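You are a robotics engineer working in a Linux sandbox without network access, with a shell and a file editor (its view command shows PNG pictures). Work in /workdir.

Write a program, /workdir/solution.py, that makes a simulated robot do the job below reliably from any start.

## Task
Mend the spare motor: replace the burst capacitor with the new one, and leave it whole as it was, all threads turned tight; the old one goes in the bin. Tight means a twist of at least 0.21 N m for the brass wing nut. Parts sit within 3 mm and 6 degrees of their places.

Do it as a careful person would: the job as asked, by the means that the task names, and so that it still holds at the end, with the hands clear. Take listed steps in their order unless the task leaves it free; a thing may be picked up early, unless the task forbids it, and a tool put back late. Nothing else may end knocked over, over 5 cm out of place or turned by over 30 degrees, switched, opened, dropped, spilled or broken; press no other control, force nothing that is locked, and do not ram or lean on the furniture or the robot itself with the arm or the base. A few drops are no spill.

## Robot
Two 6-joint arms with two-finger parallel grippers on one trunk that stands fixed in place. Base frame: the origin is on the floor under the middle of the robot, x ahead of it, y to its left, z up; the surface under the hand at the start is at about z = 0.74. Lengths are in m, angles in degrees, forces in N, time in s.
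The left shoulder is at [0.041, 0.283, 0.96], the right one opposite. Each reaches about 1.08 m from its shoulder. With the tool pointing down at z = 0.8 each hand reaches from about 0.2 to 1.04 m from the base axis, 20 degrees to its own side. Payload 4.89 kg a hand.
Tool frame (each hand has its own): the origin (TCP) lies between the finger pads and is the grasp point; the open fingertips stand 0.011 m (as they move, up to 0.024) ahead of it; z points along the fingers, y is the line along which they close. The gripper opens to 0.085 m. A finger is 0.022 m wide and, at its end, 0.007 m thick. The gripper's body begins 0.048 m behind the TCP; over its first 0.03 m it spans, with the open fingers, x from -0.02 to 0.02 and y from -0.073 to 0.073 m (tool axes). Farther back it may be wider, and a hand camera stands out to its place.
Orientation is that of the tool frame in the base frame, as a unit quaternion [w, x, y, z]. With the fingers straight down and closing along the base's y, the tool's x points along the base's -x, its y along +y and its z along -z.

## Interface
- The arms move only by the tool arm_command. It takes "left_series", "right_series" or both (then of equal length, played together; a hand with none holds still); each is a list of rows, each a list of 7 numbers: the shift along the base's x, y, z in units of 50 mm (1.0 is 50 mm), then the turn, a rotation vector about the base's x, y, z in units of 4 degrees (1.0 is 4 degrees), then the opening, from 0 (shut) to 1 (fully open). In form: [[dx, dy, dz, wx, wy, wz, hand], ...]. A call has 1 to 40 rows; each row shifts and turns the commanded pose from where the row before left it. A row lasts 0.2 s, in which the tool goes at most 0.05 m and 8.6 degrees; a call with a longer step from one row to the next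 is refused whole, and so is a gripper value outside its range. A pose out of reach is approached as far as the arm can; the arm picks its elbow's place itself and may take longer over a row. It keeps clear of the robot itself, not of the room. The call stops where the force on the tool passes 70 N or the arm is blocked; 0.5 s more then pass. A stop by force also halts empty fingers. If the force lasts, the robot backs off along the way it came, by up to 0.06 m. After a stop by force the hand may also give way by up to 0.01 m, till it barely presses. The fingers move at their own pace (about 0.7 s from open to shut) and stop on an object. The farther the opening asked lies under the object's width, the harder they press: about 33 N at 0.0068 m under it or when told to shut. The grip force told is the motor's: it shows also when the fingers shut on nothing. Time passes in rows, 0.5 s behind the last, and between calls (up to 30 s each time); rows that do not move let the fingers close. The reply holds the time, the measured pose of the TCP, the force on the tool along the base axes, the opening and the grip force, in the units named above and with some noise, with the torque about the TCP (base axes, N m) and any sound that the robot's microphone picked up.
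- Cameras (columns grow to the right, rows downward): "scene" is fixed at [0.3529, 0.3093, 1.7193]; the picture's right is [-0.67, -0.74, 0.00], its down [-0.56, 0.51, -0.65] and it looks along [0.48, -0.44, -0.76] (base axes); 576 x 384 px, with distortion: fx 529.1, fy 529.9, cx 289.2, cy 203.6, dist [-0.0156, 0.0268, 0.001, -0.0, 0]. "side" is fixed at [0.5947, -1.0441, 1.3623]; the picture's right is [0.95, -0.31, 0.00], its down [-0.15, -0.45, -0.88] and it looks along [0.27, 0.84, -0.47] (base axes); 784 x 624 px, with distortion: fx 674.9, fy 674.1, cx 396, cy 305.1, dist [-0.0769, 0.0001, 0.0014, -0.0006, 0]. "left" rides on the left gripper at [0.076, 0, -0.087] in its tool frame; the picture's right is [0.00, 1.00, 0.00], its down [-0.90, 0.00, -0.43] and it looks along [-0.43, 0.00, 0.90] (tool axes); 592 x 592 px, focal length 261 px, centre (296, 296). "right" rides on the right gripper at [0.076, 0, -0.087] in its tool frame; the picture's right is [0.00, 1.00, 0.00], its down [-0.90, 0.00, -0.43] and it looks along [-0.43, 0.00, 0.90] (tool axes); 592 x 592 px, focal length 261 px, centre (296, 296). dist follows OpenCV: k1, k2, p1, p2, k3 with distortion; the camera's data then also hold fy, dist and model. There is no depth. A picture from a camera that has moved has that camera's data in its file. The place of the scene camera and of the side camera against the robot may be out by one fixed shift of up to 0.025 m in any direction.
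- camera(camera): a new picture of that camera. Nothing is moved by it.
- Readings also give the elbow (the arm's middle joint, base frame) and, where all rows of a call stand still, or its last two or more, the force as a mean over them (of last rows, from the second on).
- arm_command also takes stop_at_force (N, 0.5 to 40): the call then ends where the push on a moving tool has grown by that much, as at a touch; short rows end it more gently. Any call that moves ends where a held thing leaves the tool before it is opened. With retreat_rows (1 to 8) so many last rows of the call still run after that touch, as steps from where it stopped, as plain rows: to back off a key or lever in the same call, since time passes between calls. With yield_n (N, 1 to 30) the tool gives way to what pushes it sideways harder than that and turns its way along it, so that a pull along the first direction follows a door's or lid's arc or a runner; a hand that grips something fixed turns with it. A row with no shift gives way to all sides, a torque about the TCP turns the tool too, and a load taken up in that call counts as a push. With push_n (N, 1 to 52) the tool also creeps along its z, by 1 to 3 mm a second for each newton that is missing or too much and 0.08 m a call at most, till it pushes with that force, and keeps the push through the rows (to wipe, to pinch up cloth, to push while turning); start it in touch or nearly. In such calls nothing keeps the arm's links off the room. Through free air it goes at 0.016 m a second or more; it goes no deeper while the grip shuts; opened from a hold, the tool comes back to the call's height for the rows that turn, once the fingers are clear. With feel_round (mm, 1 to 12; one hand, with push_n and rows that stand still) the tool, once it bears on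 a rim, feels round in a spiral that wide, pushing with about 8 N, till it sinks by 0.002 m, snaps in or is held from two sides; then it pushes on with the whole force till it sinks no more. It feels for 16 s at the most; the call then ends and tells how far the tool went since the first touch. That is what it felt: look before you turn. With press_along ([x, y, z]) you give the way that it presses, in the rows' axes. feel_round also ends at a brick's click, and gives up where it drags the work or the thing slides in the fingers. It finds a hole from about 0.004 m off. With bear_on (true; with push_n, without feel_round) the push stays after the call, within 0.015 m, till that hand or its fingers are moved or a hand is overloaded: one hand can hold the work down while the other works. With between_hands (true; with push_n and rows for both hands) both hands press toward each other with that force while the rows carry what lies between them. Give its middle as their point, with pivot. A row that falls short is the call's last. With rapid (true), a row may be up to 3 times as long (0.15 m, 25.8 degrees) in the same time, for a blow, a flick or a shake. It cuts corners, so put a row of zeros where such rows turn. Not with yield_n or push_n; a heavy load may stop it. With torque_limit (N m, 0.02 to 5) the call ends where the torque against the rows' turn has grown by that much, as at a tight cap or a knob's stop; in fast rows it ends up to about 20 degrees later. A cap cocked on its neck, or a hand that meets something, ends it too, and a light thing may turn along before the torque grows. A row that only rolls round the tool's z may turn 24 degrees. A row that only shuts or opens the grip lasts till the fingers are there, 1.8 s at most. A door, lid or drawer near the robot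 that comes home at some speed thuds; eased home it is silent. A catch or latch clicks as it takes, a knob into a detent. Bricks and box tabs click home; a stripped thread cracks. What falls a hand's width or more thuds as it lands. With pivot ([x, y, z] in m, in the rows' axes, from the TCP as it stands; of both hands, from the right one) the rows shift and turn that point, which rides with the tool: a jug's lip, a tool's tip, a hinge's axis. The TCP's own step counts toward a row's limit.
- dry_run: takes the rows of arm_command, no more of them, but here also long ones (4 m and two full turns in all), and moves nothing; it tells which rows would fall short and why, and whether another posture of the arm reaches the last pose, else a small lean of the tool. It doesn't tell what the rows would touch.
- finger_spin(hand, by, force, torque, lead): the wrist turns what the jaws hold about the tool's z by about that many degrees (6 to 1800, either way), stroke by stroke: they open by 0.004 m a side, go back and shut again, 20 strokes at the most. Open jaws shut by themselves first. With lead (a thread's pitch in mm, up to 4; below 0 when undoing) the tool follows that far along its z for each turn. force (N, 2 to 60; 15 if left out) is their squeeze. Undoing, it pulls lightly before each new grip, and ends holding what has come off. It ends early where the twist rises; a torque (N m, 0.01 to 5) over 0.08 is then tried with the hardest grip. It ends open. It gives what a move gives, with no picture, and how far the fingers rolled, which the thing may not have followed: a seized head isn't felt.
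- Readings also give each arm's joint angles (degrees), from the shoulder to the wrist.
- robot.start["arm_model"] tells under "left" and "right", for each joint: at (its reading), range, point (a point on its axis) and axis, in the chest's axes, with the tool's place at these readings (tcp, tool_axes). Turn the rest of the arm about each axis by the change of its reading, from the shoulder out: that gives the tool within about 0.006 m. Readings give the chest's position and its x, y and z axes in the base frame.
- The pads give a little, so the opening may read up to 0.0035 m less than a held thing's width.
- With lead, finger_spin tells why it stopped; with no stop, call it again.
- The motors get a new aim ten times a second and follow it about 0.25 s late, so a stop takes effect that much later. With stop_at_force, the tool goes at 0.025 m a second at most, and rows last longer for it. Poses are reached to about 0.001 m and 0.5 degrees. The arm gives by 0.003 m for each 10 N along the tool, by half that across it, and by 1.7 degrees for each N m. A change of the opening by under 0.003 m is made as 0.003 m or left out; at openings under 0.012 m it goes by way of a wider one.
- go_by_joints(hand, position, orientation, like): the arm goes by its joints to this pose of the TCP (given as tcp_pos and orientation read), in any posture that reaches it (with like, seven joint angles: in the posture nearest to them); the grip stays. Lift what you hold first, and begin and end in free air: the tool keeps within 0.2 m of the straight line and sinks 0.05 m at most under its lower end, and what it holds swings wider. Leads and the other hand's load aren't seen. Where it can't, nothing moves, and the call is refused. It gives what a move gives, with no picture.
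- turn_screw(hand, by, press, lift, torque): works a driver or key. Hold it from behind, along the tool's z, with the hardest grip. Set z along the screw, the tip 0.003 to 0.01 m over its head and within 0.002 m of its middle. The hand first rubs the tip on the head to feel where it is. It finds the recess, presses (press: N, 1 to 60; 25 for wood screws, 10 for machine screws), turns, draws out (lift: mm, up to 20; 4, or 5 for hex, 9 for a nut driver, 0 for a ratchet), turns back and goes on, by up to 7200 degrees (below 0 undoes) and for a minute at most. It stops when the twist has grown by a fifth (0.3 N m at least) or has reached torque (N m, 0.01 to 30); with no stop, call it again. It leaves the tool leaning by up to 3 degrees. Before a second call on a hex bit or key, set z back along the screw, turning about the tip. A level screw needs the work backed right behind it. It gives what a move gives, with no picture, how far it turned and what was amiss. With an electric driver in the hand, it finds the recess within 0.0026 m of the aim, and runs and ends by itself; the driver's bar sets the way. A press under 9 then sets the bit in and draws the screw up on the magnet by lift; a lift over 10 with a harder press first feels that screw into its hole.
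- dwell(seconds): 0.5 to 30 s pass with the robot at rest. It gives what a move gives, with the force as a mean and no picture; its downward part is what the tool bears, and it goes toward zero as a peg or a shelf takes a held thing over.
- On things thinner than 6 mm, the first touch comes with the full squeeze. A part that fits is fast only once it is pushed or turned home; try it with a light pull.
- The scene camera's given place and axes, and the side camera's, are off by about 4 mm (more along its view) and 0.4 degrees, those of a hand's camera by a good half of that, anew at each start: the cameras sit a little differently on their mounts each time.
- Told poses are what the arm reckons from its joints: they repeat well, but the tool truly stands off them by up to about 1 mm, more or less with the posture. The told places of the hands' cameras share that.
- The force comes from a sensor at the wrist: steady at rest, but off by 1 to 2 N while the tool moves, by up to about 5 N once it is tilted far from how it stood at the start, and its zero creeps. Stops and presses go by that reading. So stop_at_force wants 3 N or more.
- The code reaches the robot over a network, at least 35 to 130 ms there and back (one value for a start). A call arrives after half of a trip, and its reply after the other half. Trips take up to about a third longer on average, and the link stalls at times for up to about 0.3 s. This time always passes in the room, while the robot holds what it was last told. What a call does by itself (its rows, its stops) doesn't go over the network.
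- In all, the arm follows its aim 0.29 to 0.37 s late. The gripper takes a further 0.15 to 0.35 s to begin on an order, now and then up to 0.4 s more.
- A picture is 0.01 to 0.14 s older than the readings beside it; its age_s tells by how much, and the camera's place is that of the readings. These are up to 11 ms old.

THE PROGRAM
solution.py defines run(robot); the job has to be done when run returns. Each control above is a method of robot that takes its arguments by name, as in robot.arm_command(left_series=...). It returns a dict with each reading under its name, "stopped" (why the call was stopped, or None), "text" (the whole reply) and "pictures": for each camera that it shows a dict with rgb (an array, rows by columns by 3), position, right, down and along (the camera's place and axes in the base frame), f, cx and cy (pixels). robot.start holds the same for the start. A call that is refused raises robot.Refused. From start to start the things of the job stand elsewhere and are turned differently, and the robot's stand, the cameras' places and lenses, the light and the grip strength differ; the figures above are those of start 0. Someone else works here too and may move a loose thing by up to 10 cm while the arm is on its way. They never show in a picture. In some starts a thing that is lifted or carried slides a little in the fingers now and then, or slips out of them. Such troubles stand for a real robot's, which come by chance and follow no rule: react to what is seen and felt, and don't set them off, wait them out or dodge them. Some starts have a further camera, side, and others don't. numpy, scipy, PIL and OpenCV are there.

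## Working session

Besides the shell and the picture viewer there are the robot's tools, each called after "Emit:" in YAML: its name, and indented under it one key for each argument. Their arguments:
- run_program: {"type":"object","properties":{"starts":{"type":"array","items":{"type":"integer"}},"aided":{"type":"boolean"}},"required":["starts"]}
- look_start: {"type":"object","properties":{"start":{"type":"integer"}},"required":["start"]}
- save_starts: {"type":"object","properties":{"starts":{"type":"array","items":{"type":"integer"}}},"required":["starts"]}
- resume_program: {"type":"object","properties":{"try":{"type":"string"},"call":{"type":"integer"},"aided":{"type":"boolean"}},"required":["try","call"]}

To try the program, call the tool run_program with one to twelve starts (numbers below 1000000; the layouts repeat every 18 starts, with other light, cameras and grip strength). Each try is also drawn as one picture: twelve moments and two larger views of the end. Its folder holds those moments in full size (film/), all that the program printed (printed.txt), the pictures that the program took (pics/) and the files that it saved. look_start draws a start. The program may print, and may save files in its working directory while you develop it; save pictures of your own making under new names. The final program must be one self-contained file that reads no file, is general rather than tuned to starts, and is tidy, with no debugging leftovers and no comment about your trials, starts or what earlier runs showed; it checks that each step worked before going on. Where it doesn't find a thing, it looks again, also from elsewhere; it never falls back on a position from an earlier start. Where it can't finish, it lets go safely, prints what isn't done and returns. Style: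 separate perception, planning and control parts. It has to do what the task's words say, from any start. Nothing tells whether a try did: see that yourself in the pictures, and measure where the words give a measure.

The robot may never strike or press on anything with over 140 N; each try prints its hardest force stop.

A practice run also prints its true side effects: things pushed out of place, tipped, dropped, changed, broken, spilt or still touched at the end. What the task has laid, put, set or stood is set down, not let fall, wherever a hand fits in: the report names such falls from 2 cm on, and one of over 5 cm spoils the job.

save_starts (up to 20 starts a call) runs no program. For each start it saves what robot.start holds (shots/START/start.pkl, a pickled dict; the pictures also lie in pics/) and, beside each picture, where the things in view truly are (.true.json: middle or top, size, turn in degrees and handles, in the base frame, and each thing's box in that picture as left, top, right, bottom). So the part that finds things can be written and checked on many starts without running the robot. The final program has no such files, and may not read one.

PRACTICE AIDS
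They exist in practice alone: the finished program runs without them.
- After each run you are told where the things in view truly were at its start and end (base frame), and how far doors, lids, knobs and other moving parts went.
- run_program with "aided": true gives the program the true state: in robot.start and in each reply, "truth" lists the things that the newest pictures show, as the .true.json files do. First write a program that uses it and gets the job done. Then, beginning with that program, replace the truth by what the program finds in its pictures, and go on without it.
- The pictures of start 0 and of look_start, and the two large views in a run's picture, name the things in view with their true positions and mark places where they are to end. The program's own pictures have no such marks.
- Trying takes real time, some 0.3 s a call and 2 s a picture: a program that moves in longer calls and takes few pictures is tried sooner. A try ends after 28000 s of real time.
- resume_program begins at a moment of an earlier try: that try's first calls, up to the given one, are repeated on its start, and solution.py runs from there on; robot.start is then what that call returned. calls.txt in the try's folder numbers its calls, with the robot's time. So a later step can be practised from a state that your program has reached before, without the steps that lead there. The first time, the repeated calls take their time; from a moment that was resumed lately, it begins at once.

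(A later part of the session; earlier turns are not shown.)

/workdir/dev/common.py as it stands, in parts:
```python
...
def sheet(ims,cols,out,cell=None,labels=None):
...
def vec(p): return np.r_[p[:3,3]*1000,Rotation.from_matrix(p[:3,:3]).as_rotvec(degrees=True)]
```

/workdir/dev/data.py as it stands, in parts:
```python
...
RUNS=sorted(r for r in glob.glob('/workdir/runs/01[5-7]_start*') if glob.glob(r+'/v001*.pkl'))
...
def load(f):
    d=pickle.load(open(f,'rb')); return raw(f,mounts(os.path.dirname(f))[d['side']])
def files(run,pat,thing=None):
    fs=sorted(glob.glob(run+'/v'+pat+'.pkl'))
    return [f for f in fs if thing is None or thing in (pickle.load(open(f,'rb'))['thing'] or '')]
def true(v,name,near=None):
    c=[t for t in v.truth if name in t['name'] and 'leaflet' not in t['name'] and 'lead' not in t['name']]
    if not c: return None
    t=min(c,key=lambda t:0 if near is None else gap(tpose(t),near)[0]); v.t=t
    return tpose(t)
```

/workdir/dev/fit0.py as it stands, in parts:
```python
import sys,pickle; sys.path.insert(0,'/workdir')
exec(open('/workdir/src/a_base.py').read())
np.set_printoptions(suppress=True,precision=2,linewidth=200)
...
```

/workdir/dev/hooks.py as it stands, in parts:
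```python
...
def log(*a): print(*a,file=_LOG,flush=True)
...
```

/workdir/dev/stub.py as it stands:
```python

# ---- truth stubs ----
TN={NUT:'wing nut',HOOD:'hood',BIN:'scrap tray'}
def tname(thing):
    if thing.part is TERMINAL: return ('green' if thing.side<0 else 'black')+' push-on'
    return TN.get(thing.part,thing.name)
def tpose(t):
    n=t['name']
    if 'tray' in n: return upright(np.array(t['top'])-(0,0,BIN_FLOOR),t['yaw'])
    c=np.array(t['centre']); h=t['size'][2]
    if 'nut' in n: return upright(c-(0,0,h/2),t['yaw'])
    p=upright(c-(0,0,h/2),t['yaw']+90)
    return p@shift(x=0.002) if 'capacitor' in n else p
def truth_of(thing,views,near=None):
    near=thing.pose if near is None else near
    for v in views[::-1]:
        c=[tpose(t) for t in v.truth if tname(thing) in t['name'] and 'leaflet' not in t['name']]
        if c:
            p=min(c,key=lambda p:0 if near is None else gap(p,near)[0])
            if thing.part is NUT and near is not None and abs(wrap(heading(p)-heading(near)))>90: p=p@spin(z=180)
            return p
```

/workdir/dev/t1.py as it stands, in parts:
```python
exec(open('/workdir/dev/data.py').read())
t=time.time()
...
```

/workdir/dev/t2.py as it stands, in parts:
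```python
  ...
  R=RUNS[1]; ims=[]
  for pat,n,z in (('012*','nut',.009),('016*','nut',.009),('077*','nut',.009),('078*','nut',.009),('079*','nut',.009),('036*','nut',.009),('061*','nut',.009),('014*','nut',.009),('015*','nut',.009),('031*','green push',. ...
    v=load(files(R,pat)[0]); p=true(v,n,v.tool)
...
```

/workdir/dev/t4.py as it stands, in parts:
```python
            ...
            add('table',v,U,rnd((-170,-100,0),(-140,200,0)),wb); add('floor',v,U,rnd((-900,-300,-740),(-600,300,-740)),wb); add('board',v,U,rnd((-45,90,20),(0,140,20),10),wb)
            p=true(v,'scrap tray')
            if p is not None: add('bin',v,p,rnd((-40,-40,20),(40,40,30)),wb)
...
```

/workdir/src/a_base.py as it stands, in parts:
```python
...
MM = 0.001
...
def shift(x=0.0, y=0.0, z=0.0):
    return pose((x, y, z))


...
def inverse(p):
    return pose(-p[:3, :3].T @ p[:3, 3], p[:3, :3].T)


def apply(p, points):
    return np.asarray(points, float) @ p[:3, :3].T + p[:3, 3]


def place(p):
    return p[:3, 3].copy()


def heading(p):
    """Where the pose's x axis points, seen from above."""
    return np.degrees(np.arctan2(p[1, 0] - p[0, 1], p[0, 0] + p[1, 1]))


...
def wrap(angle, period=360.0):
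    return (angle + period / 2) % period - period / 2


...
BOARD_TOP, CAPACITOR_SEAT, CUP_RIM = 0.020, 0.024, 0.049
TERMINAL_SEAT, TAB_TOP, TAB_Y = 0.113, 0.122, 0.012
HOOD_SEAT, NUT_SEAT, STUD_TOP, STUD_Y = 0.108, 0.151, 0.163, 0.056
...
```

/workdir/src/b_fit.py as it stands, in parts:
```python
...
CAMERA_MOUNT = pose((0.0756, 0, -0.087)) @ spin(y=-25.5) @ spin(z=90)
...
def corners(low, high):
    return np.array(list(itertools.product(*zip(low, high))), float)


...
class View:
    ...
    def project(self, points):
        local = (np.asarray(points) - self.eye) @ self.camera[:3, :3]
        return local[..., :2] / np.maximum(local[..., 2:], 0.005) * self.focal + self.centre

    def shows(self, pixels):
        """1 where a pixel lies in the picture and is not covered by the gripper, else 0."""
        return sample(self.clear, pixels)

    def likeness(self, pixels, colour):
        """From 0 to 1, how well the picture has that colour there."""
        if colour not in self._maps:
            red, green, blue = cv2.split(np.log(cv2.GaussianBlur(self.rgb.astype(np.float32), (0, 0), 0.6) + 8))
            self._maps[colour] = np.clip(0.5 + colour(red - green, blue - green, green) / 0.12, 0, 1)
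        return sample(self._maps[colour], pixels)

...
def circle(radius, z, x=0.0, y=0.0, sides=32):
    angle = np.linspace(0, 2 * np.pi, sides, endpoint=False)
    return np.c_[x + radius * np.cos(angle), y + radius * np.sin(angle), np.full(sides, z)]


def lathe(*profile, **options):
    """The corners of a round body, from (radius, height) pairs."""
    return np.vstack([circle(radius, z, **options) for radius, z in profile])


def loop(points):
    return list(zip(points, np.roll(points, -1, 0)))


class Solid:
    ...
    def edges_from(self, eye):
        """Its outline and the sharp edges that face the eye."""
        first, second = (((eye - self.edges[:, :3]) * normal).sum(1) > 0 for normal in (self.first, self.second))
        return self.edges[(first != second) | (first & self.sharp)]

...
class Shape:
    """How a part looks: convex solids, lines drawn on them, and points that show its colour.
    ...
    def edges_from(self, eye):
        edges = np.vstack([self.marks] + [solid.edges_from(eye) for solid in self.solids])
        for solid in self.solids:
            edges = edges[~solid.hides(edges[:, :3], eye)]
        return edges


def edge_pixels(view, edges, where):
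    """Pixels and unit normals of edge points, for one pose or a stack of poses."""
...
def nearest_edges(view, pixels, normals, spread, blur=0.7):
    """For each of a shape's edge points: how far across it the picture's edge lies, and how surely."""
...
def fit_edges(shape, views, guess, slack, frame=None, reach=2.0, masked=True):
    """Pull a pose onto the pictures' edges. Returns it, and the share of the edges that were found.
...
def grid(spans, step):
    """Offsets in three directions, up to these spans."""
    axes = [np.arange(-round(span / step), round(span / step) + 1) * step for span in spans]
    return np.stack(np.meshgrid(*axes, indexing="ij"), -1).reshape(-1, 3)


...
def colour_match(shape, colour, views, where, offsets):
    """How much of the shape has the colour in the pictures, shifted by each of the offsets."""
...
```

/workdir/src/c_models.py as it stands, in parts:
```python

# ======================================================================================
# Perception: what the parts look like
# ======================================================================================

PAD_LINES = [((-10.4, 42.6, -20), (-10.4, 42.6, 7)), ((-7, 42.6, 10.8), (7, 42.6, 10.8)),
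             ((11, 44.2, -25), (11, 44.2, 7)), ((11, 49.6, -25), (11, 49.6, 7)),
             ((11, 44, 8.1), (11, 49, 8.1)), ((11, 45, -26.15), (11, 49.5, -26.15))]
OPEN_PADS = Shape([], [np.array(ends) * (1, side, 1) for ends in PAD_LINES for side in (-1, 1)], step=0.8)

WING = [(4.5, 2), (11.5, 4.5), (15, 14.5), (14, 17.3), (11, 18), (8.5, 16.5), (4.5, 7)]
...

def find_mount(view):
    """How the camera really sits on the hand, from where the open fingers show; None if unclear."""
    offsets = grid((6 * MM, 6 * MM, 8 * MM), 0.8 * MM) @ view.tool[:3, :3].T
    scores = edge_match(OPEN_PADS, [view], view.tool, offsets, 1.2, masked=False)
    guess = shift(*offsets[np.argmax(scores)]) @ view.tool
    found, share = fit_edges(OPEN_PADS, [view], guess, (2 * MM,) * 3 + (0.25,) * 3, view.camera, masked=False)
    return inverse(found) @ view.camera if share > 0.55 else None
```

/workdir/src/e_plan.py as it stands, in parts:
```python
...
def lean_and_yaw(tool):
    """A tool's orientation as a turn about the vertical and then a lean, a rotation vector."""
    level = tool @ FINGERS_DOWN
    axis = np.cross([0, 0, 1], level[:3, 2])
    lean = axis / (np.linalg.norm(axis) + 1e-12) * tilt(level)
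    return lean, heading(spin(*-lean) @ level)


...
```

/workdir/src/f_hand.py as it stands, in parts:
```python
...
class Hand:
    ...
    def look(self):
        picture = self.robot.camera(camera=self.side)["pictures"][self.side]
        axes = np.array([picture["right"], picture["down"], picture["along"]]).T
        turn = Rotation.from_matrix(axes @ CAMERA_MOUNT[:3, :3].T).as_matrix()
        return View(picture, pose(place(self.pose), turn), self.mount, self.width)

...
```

View /workdir/v/a.png

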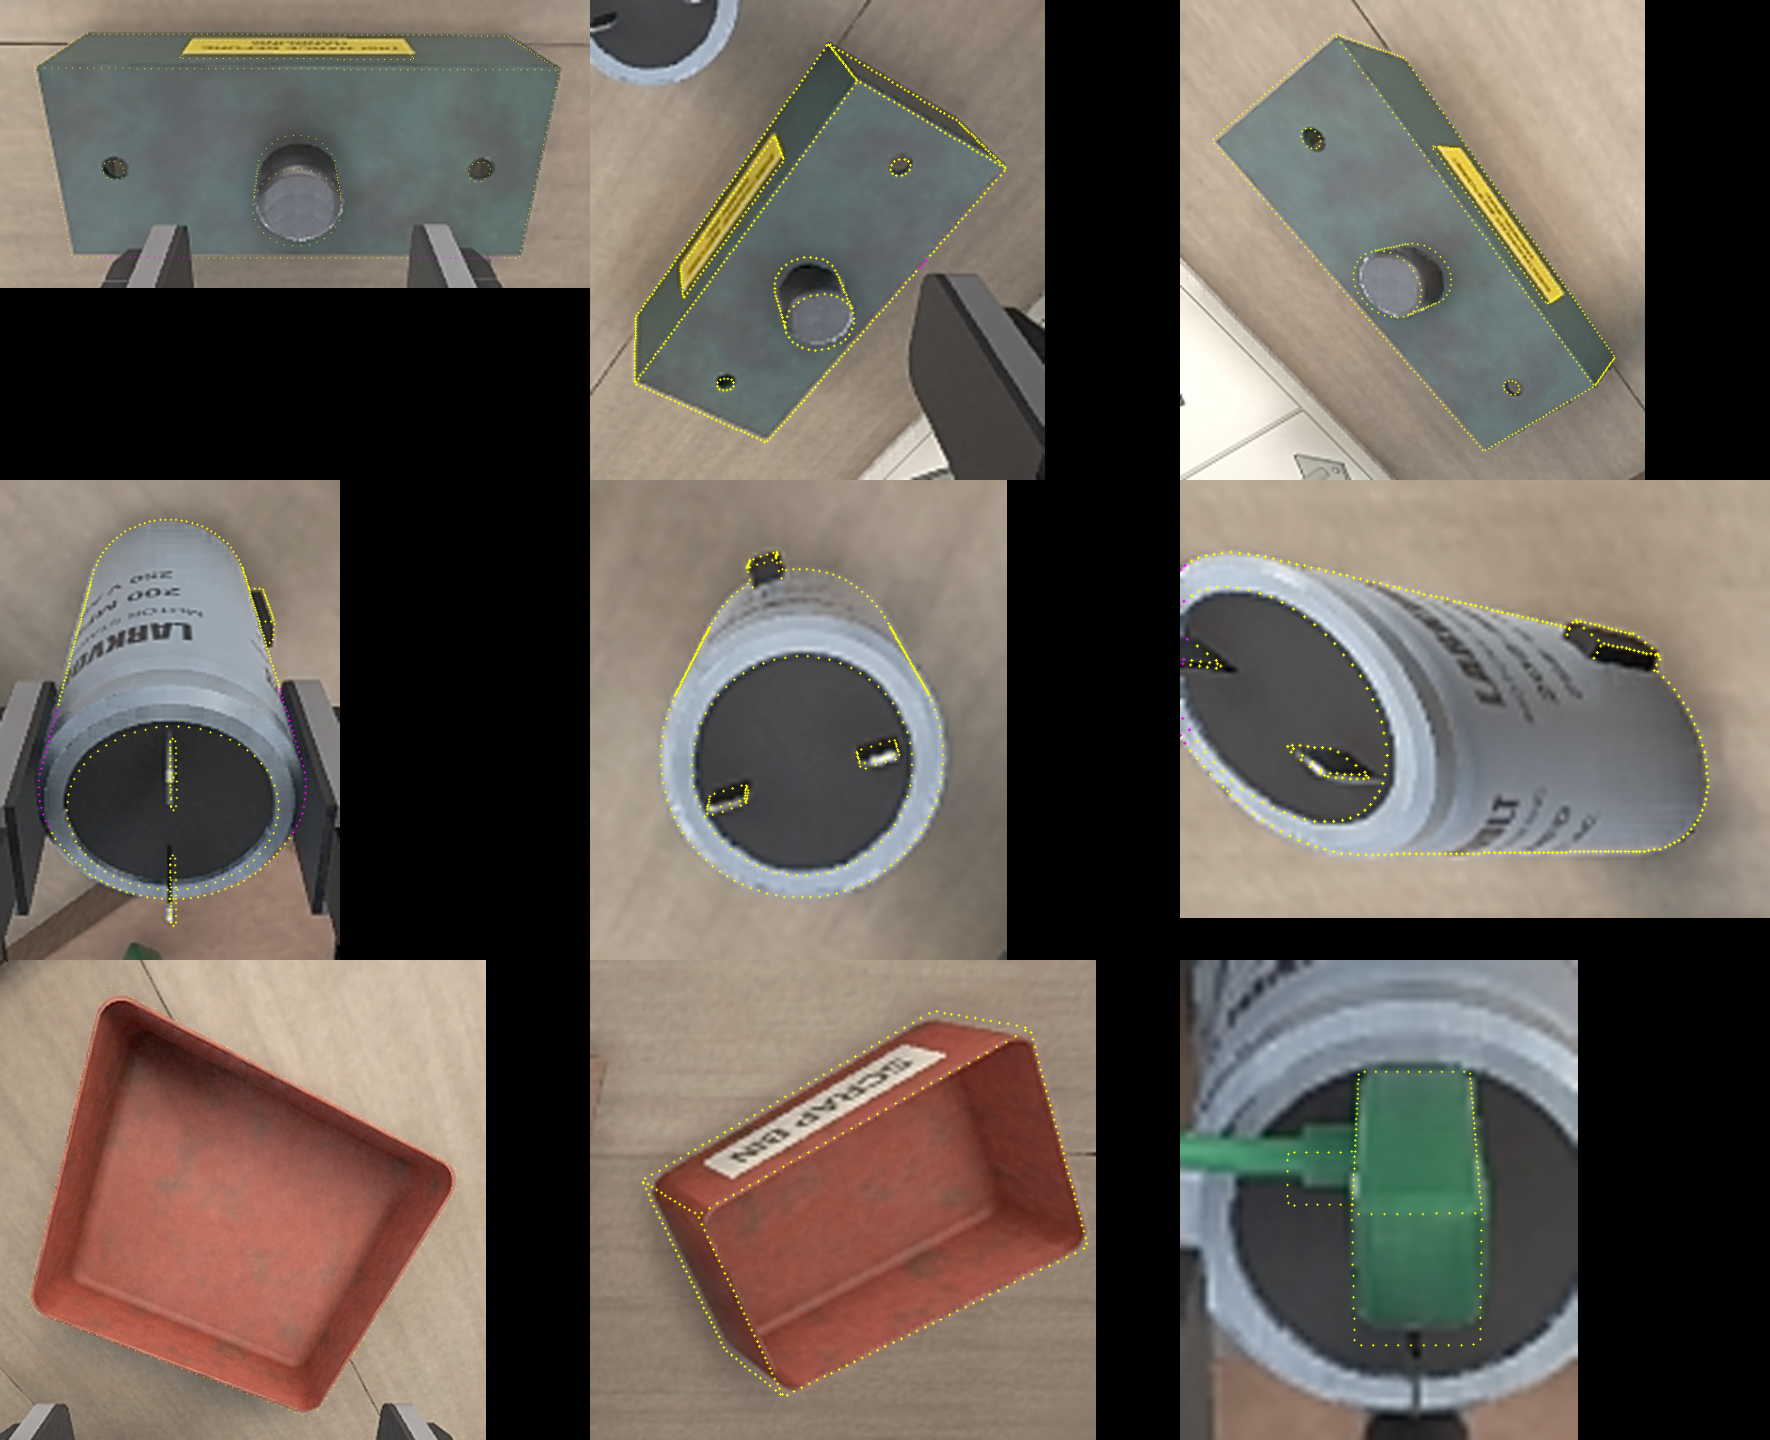

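```bash
cd /workdir && cat > dev/t6.py <<'E'
exec(open('/workdir/dev/data.py').read())
def gather(name,cond,n=70,maxd=0.25):
    c=[]
    for R in RUNS:
        for f in files(R,'*'):
            d=pickle.load(open(f,'rb'))
            for t in d['truth']:
                if name in t['name'] and 'leaflet' not in t['name'] and t.get('tilt',0)==0:
                    p=tpose(t); e=apply(inverse(d['tool']@CAMERA_MOUNT),apply(p,(0,0,.01)))
                    if np.linalg.norm(e)<maxd and abs(e[0])<e[2]*0.8 and -0.8*e[2]<e[1]<0.3*e[2] and cond(p,d): c.append((f,p))
    idx=np.random.default_rng(0).permutation(len(c))[:n]; print(name,len(c))
    return [(load(c[i][0]),c[i][1]) for i in idx]
def tune(make,g,data,fixed=(),refit=None):
    def obj(g):
        sh=make(g); a=b=0
        for v,p in data:
            e=sh.edges_from(apply(inverse(p),v.eye)); px,n=edge_pixels(v,e,p); ok=v.shows(px)>0.9
            if ok.sum()>3: m,t=nearest_edges(v,px[ok],n[ok],0.8); a+=t.sum(); b+=len(t)
        return a/b
    for it in range(3):
        if refit and it:
            sh=make(g); new=[(v,fit_edges(sh,[v],p,refit)[0]) for v,p in data]
            print('  refit',np.mean([vec(inverse(p)@q) for (_,p),(_,q) in zip(data,new)],0),np.std([vec(inverse(p)@q) for (_,p),(_,q) in zip(data,new)],0)); data=new
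        best=obj(g)
        for k in g:
            if k in fixed: continue
            for d in ((-2,-1,1,2,-.4,.4) if it==0 else (-.5,.5,-.2,.2)):
                h=dict(g); h[k]+=d
                try: o=obj(h)
                except Exception: continue
                if o>best: best,g=o,h
        print(round(best,3),{k:round(x,1) for k,x in g.items()},flush=True)
    return g
w=sys.argv[1]; RF=(.0005,.0005,0,0,0,1)
if w=='hood':
    tune(lambda g:Shape([corners((-g['x'],-g['y'],0),(g['x'],g['y'],g['z'])),lathe((g['nr'],43),(g['nr'],g['k0'])),lathe((g['kr'],g['k0']),(g['kr'],g['k1']),(g['k2'],g['kz']))],
      loop(circle(g['h'],43,y=-56,sides=12))+loop(circle(g['h'],43,y=56,sides=12))+loop([(-g['x'],-g['ly'],g['l0']),(-g['x'],g['ly'],g['l0']),(-g['x'],g['ly'],g['l1']),(-g['x'],-g['ly'],g['l1'])]),step=2),
      dict(x=32,y=74,z=43,nr=10,k0=52,kr=12,k1=64,k2=10.5,kz=66,h=3.4,ly=35,l0=10,l1=32),gather('hood',lambda p,d:p[2,3]<0.745,50,0.3),refit=RF)
if w=='cap':
    tune(lambda g:Shape([lathe((g['r'],g['b']),(g['r'],g['s']),(g['tr'],g['t'])),corners((-g['kx'],-g['ky'],g['k0']),(-22,g['ky'],g['k1'])),corners((-0.4,g['y0'],88),(0.4,g['y1'],g['tz'])),corners((-0.4,-g['y1'],88),(0.4,-g['y0'],g['tz']))],loop(circle(g['dr'],g['t'],sides=64))),
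      dict(r=22.5,b=0.5,s=85,tr=19.5,t=88.5,dr=17.2,kx=26.5,ky=3,k0=3,k1=24,y0=9,y1=15,tz=98),gather('new cap',lambda p,d:p[2,3]<0.745,60,0.3),refit=RF)
if w=='nut':
    tune(lambda g:Shape([lathe((g['r0'],0),(g['r'],g['h']),sides=24)]+[[(s*g['x%d'%i],y,g['z%d'%i]) for i in range(7) for y in (-g['t'],g['t'])] for s in (-1,1)],loop(circle(g['b'],g['h'],sides=16)),step=1),
      dict(r0=6.5,r=6.5,h=9,t=1.5,b=3,**{a+str(i):x for i,w_ in enumerate(WING) for a,x in zip('xz',w_)}),gather('nut',lambda p,d:p[2,3]<0.742 and d['grip'] is None,90,0.22),refit=(.0005,.0005,0,0,0,2))
if w=='term':
    tune(lambda g:Shape([np.vstack([corners((-g['x'],-g['y'],g['b']),(g['x'],g['y'],g['z']-g['c'])),corners((g['c']-g['x'],g['c']-g['y'],g['b']),(g['x']-g['c'],g['y']-g['c'],g['z']))]),lathe((g['r'],5),(g['r'],g['l']),x=g['h'],sides=12)[:,::-1]],step=1),
      dict(x=5,y=6,b=0,z=26,c=.8,r=2.2,l=10,h=6),gather('green push',lambda p,d:p[2,3]>0.85 and d['grip'] is None and d['names'] and d['names'][0] in('unplug','plug'),90,0.22),refit=(.0005,.0005,0,0,0,2))
E
(python dev/t6.py hood; python dev/t6.py nut) > /tmp/o1 2>&1 & (python dev/t6.py cap; python dev/t6.py term) > /tmp/o2 2>&1; wait; cat /tmp/o1 /tmp/o2
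```

```text
hood 126
0.55 {'x': 32, 'y': 74, 'z': 42, 'nr': 8.4, 'k0': 50.4, 'kr': 11.6, 'k1': 63, 'k2': 9.5, 'kz': 66.4, 'h': 3.4, 'ly': 35.6, 'l0': 7, 'l1': 28.6}
  refit [-0.2  0.   0.   0.   0.  -0.1] [0.52 0.56 0.   0.   0.   0.28]
0.715 {'x': 32, 'y': 74, 'z': 42, 'nr': 8.4, 'k0': 49.7, 'kr': 11.8, 'k1': 63.5, 'k2': 9.0, 'kz': 66.4, 'h': 3.6, 'ly': 35.6, 'l0': 7.5, 'l1': 28.8}
  refit [-0. -0.  0.  0.  0. -0.] [0.02 0.03 0.   0.   0.   0.01]
0.717 {'x': 32, 'y': 74, 'z': 42, 'nr': 8.4, 'k0': 50.0, 'kr': 11.8, 'k1': 63.5, 'k2': 9.0, 'kz': 66.4, 'h': 3.6, 'ly': 35.6, 'l0': 7.7, 'l1': 28.8}
nut 85
0.579 {'r0': 6.5, 'r': 6.5, 'h': 7.6, 't': 1.5, 'b': 3, 'x0': 2.5, 'z0': 2, 'x1': 11.1, 'z1': 4.5, 'x2': 14.4, 'z2': 14.1, 'x3': 13, 'z3': 17.3, 'x4': 11.4, 'z4': 17.6, 'x5': 8.5, 'z5': 16.5, 'x6': 4.5, 'z6': 7}
  refit [-0.11  0.12  0.    0.    0.    0.08] [0.48 0.39 0.   0.   0.   0.49]
0.729 {'r0': 6.3, 'r': 6.5, 'h': 7.6, 't': 1.5, 'b': 3.2, 'x0': 2.7, 'z0': 1.7, 'x1': 11.1, 'z1': 4.5, 'x2': 14.4, 'z2': 14.8, 'x3': 13, 'z3': 17.5, 'x4': 11.6, 'z4': 17.6, 'x5': 8.5, 'z5': 16.5, 'x6': 4.7, 'z6': 7}
  refit [-0.    0.    0.    0.    0.    0.02] [0.1  0.03 0.   0.   0.   0.11]
0.732 {'r0': 6.3, 'r': 6.5, 'h': 7.6, 't': 1.5, 'b': 3.2, 'x0': 2.7, 'z0': 1.5, 'x1': 10.9, 'z1': 4.3, 'x2': 14.6, 'z2': 14.8, 'x3': 12.5, 'z3': 17.3, 'x4': 11.8, 'z4': 17.6, 'x5': 8.5, 'z5': 16.5, 'x6': 4.7, 'z6': 7}
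new cap 168
0.485 {'r': 22.5, 'b': 1.9, 's': 86, 'tr': 20.1, 't': 87.9, 'dr': 17.2, 'kx': 26.1, 'ky': 3, 'k0': 3.6, 'k1': 26.6, 'y0': 9, 'y1': 14.4, 'tz': 96}
  refit [ 0.03 -0.18  0.    0.    0.   -0.12] [0.53 0.52 0.   0.   0.   0.55]
0.623 {'r': 22.5, 'b': 1.9, 's': 86.2, 'tr': 19.6, 't': 87.9, 'dr': 17.2, 'kx': 26.1, 'ky': 2.8, 'k0': 3.3, 'k1': 26.6, 'y0': 8.8, 'y1': 14.9, 'tz': 96}
  refit [ 0.   -0.02  0.    0.    0.   -0.05] [0.04 0.05 0.   0.   0.   0.4 ]
0.626 {'r': 22.5, 'b': 2.1, 's': 86.2, 'tr': 19.6, 't': 88.1, 'dr': 17.2, 'kx': 26.1, 'ky': 2.8, 'k0': 3.3, 'k1': 26.6, 'y0': 8.8, 'y1': 14.9, 'tz': 96}
green push 31
0.518 {'x': 5, 'y': 5.6, 'b': -1, 'z': 24.6, 'c': 0.2, 'r': 2.6, 'l': 10, 'h': 4.6}
  refit [ 0.14 -0.22  0.    0.    0.   -0.11] [0.34 0.42 0.   0.   0.   0.72]
0.638 {'x': 5.2, 'y': 5.6, 'b': -0.8, 'z': 24.6, 'c': 0.2, 'r': 2.6, 'l': 10, 'h': 4.9}
  refit [-0.01 -0.05 -0.    0.    0.   -0.23] [0.04 0.06 0.   0.   0.   0.45]
0.641 {'x': 5.2, 'y': 5.6, 'b': -1.0, 'z': 24.6, 'c': 0.2, 'r': 2.6, 'l': 10, 'h': 5.1}
```

```bash
cd /workdir && python - <<'E'
s=open('src/c_models.py').read()
a=s.index('WING = '); b=s.index('def find_mount')
s=s[:a]+'''WING = [(4, 2), (11, 4.4), (14.5, 14.8), (12.8, 17.4), (11.5, 17.6), (8.5, 16.5), (4.7, 7)]
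NUT_SHAPE = Shape(
    solids=[lathe((6.5, 0), (6.5, 7.7), sides=24)]
    + [[(side * x, y, z) for x, z in WING for y in (-1.5, 1.5)] for side in (-1, 1)],
    marks=loop(circle(3.2, 7.7, sides=16)),
    core=[*circle(4.8, 6, sides=8), *((side * x, 0, z) for side in (-1, 1) for x, z in ((8, 6), (10, 10), (12, 14)))],
    step=1)
HOOD_SHAPE = Shape(
    solids=[corners((-32, -74, 0), (32, 74, 42)), lathe((8.4, 42), (8.4, 50)), lathe((11.8, 50), (11.8, 63.5), (9, 66.3))],
    marks=loop(circle(3.6, 42, y=-56, sides=12)) + loop(circle(3.6, 42, y=56, sides=12))
    + loop([(-32, -35.6, 7.7), (-32, 35.6, 7.7), (-32, 35.6, 28.8), (-32, -35.6, 28.8)]),
    core=list(itertools.product((-26, 26), (-68, -42, 42, 68), (8, 39))), step=2)
TERMINAL_SHAPE = Shape(
    solids=[corners((-5.1, -5.7, 0), (5.1, 5.7, 25.6)), lathe((2.6, 5), (2.6, 10), x=6, sides=12)[:, ::-1]],
    core=[*itertools.product((-3.3, 3.3), (-4, 4), (2.5, 9, 16, 23)), (8, 0, 6), (12, 0, 6)], step=1)
CAPACITOR_SHAPE = Shape(
    solids=[lathe((21, 0), (22.5, 2), (22.5, 86), (19.6, 88)), corners((-26.1, -2.8, 3.3), (-22, 2.8, 26.6)),
            corners((-0.4, 9, 88), (0.4, 15, 96.5)), corners((-0.4, -15, 88), (0.4, -9, 96.5))],
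    marks=loop(circle(17.2, 88, sides=64)), core=lathe((17, 8), (17, 45), (17, 84), sides=6))
BIN_SHAPE = Shape(
    solids=[[(a * (x + dx), b * (y + dy), z) for x, y, z in ((71, 61, 0), (75, 65, 50))
             for dx, dy in ((0, -9), (-2.6, -2.6), (-9, 0)) for a in (-1, 1) for b in (-1, 1)]],
    core=list(itertools.product((-64, -30, 30, 64), (-54, 0, 54), (10, 46))), step=4)


'''+s[b:]
open('src/c_models.py','w').write(s)
s=open('src/a_base.py').read()
s=s.replace("TERMINAL_SEAT, TAB_TOP, TAB_Y = 0.113,","TERMINAL_SEAT, TAB_TOP, TAB_Y = 0.1122,")
open('src/a_base.py','w').write(s)
E
cat > dev/t7.py <<'E'
exec(open('/workdir/dev/data.py').read())
# multi-view fits with free z against the truth
def rep(name,res):
    res=np.array(res); print(f'{name:22s}',len(res),'mean',res.mean(0),'sd',res.std(0),'minq',res[:,-1].min().round(2))
def dv(p,q): return np.r_[(place(q)-place(p))*1000,wrap(heading(q)-heading(p),180)]
out={}
for R in RUNS:
    for key,pats,n,sh in (('hood home 3',['009*','010*','011*'],'hood',HOOD_SHAPE),('hood home 1',['011*'],'hood',HOOD_SHAPE),('hood far',['00[68]*'],'hood',HOOD_SHAPE),('hood table',['*fit_hood-examine'],'hood',HOOD_SHAPE),('old',['*scrap_old-examine'],'burst',CAPACITOR_SHAPE),('new',['*seat_new-examine'],'new cap',CAPACITOR_SHAPE),('bin',['*scrap_old-examine'],'scrap tray',BIN_SHAPE),('nut',['*fit_nut-examine'],'nut',NUT_SHAPE)):
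        fs=sum([files(R,p) for p in pats],[])
        if key=='old': fs=fs[2:4]
        if key in('new','bin','nut'): fs=fs[:2]
        if not fs: continue
        V=[load(f) for f in fs]; p=true(V[0],n,V[0].d['guess'])
        if p is None: continue
        q,s=fit_edges(sh,V,p,(.002,.002,.003,0,0,2),reach=3); out.setdefault(key,[]).append(np.r_[dv(p,q),s])
for k in out: rep(k,out[k])
print(np.array(out['hood home 3']))
E
python dev/t7.py
```

```text
hood home 3            19 mean [ 0.01 -0.41 -0.09 -0.04  0.64] sd [0.34 0.35 0.46 0.09 0.05] minq 0.55
hood home 1            19 mean [-0.07 -0.36  0.03 -0.04  0.62] sd [0.36 0.34 0.5  0.1  0.09] minq 0.51
hood far               19 mean [-0.18 -0.46  0.1  -0.02  0.69] sd [0.69 0.38 0.65 0.1  0.04] minq 0.6
hood table             6 mean [-0.14 -0.1  -0.08  0.09  0.72] sd [0.62 0.39 0.39 0.23 0.08] minq 0.58
old                    18 mean [ 0.14 -0.37 -2.08  0.1   0.59] sd [0.35 0.4  0.98 0.9  0.07] minq 0.45
new                    18 mean [ 0.09 -0.26 -1.57 -0.04  0.66] sd [0.38 0.48 0.6  0.85 0.06] minq 0.5
bin                    18 mean [ 0.47  0.15 -3.08 -0.11  0.76] sd [0.33 0.26 0.4  0.32 0.05] minq 0.57
nut                    6 mean [ 0.43 -0.3  -2.22 -0.2   0.71] sd [0.29 0.23 0.66 0.35 0.04] minq 0.63
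[[-0.67 -0.35  0.37 -0.09  0.69]
 [-0.12 -0.16  0.16  0.07  0.71]
 [-0.09 -0.27 -0.66 -0.21  0.66]
 [ 0.22 -0.35 -0.31 -0.09  0.69]
 [-0.07 -0.89 -0.24 -0.02  0.6 ]
 [ 0.51  0.17 -0.2   0.06  0.6 ]
 [ 0.66 -0.74 -0.22  0.14  0.59]
 [-0.12 -0.72  0.2   0.06  0.65]
 [-0.23 -0.46 -0.64 -0.15  0.61]
 [ 0.29  0.09  1.31 -0.1   0.67]
 [ 0.23 -1.21  0.32 -0.18  0.64]
 [-0.07 -0.06 -0.79 -0.04  0.55]
 [ 0.06 -0.44 -0.29 -0.09  0.69]
 [-0.19 -0.88 -0.25 -0.02  0.62]
 [-0.25 -0.31  0.13  0.    0.68]
 [-0.42 -0.26 -0.37 -0.04  0.71]
 [-0.14 -0.12  0.2  -0.04  0.63]
 [ 0.7  -0.73 -0.26  0.11  0.59]
 [-0.06 -0.13 -0.06 -0.09  0.6 ]]
```

```bash
cd /workdir && cat > dev/t8.py <<'E'
exec(open('/workdir/dev/data.py').read())
# global mount correction: residual of single-view xy fits (z true) in tool axes against distance
rows=[]
for R in RUNS:
    for f in files(R,'*'):
        d=pickle.load(open(f,'rb')); v=None
        if d['grip'] is not None: continue
        for n,sh,zz in (('hood',HOOD_SHAPE,.04),('new cap',CAPACITOR_SHAPE,.07),('nut',NUT_SHAPE,.008)):
          for t in d['truth']:
            if n in t['name'] and 'leaflet' not in t['name'] and t.get('tilt',0)==0:
                p=tpose(t); e=apply(inverse(d['tool']@CAMERA_MOUNT),apply(p,(0,0,zz))); r=np.linalg.norm(e)
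                if n=='nut' and r>0.25: continue
                if abs(e[0])<0.5*e[2] and -0.7*e[2]<e[1]<0.25*e[2] and (p[2,3]<0.742 or n=='hood'):
                    v=v or load(f); q,s=fit_edges(sh,[v],p,(.002,.002,0,0,0,2))
                    if s>0.5:
                        ray=apply(p,(0,0,zz))-v.eye
                        dp=v.project(apply(q,(0,0,zz)))-v.project(apply(p,(0,0,zz)))
                        rows.append([r,*(dp*e[2]/v.focal*1000),e[0]/e[2],e[1]/e[2],['hood','new cap','nut'].index(n),v.d['side']=='left',lean_and_yaw(v.tool)[1],*(place(q)-place(p))[:2]*1000])
rows=np.array(rows); np.save('/tmp/rows.npy',rows)
for k in range(3):
  for lo,hi in ((0,.16),(.16,.25),(.25,.35),(.35,.7)):
    m=(rows[:,0]>lo)&(rows[:,0]<hi)&(rows[:,5]==k)
    if m.sum()>3: print(k,lo,hi,m.sum(),'du,dv mm',rows[m,1:3].mean(0),rows[m,1:3].std(0),'world',rows[m,8:].mean(0))
for side in (0,1):
  m=(rows[:,6]==side)&(rows[:,0]<0.25); y=np.radians(rows[m,7]); c,s=np.cos(y),np.sin(y); o=np.ones_like(c)
  A=np.vstack([np.c_[o,0*o,c,-s],np.c_[0*o,o,s,c]]); b=np.r_[rows[m,8],rows[m,9]]; x=np.linalg.lstsq(A,b,rcond=None)[0]; print(side,m.sum(),'world bias',x[:2],'hand-fixed bias',x[2:],(b-A@x).std())
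E
python dev/t8.py
```

```text
0 0 0.16 10 du,dv mm [-0.24 -0.93] [0.33 0.39] world [ 0.26 -0.83]
0 0.16 0.25 122 du,dv mm [-0.19 -0.08] [0.46 0.51] world [ 0.   -0.28]
0 0.25 0.35 39 du,dv mm [-0.17 -0.21] [0.58 0.61] world [-0.21 -0.17]
0 0.35 0.7 6 du,dv mm [-0.51 -0.25] [0.68 0.69] world [-0.25 -0.38]
1 0.16 0.25 67 du,dv mm [-0.1 -0.4] [0.5  0.55] world [-0.05 -0.23]
1 0.25 0.35 15 du,dv mm [-0.07 -0.68] [0.43 0.33] world [ 0.05 -0.67]
1 0.35 0.7 56 du,dv mm [-0.01 -0.35] [0.81 0.79] world [-0.34 -0.01]
2 0 0.16 11 du,dv mm [-0.1  -0.16] [0.4  0.48] world [-0.17 -0.09]
2 0.16 0.25 68 du,dv mm [-0.02 -0.24] [0.38 0.47] world [-0.16 -0.07]
0 206 world bias [ 0.35 -0.31] hand-fixed bias [-0.43  0.11] 0.4795603344194959
1 72 world bias [-0.19 -0.18] hand-fixed bias [-0.19 -0.02] 0.40263655207826066
```

```bash
cd /workdir && python - <<'E'
s=open('src/c_models.py').read()
a=s.index('PAD_LINES = '); b=s.index('OPEN_PADS')
s=s[:a]+'''PAD_LINES = [((-10.7, 42.6, -20), (-10.7, 42.6, 7)), ((-7, 42.6, 10.7), (7, 42.6, 10.7)),
             ((10.7, 44.2, -25), (10.7, 44.2, 7)), ((10.7, 49.6, -25), (10.7, 49.6, 7)),
             ((10.7, 44, 8), (10.7, 49, 8)), ((10.7, 45, -26.25), (10.7, 49.5, -26.25))]
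'''+s[b:]
a=s.index('def find_mount')
fm=s[a:]
s=s[:a]+'''# Colours are functions of log(red / green), log(blue / green) and log(green), positive where they apply.

def brass(red, blue, level):
    return np.minimum(-blue - 0.33, 0.55 - red)


def green(red, blue, level):
    return -red - 0.12


def black(red, blue, level):
    return np.maximum(0.24 - (red - blue), (4.0 - level) / 4)


def grey(red, blue, level):
    return 0.17 - (red - blue)


def hood_paint(red, blue, level):
    return np.maximum(np.minimum(0.04 - red, -0.01 - blue), -blue - 0.6)


def bin_paint(red, blue, level):
    return red - 0.47


def dark(red, blue, level):
    return (4.1 - level) / 4


# period: the turn after which a part looks the same; turn and step: how finely to search for it.
Look = namedtuple("Look", "shape colour period turn step")
NUT_LOOK = Look(NUT_SHAPE, brass, 180, 15, 1 * MM)
HOOD_LOOK = Look(HOOD_SHAPE, hood_paint, 360, 4, 2.5 * MM)
GREEN_TERMINAL_LOOK = Look(TERMINAL_SHAPE, green, 360, 20, 1.2 * MM)
BLACK_TERMINAL_LOOK = Look(TERMINAL_SHAPE, black, 360, 20, 1.2 * MM)
CAPACITOR_LOOK = Look(CAPACITOR_SHAPE, grey, 360, 360, 1.5 * MM)
BIN_LOOK = Look(BIN_SHAPE, bin_paint, 180, 5, 3 * MM)
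'''
open('src/c_models.py','w').write(s)
open('src/d_find.py','w').write('''
# ======================================================================================
# Perception: finding things
# ======================================================================================

'''+fm+'''

def best_poses(look, views, guesses, span, count):
    """The poses that suit the pictures best, among the guesses shifted sideways by up to span."""
    found = []
    for where in guesses:
        offsets = grid((span, span, 0), max(look.step, min(span / 8, 3 * look.step)))
        colours = colour_match(look.shape, look.colour, views, where, offsets)
        for _ in range(count if span > 8 * look.step else 1):
            best = offsets[np.argmax(colours)]
            found.append((colours.max(), len(found), shift(*offsets[colours >= colours.max() - 0.03][
                np.linalg.norm(offsets[colours >= colours.max() - 0.03] - best, axis=1) < 12 * look.step].mean(0)) @ where))
            colours[np.linalg.norm(offsets - best, axis=1) < 12 * look.step] = 0
    return found
''')
E
rm runs/*/mounts.pkl; cat > dev/t9.py <<'E'
exec(open('/workdir/dev/data.py').read())
ims=[]
for R,pat in ((RUNS[1],'008*'),(RUNS[8],'007*'),(RUNS[9],'004*')):
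    v=load(files(R,pat)[0]); px=np.stack(np.meshgrid(np.arange(592),np.arange(480)),-1)
    ims+=[v.rgb[:480,:,::-1],(255*np.dstack([v.likeness(px,c) for c in (grey,hood_paint,bin_paint)])).astype(np.uint8),(255*np.dstack([v.likeness(px,c) for c in (black,green,brass)])).astype(np.uint8)]
sheet(ims,3,'a')
E
python dev/t9.py
```

```text
(no output)
```

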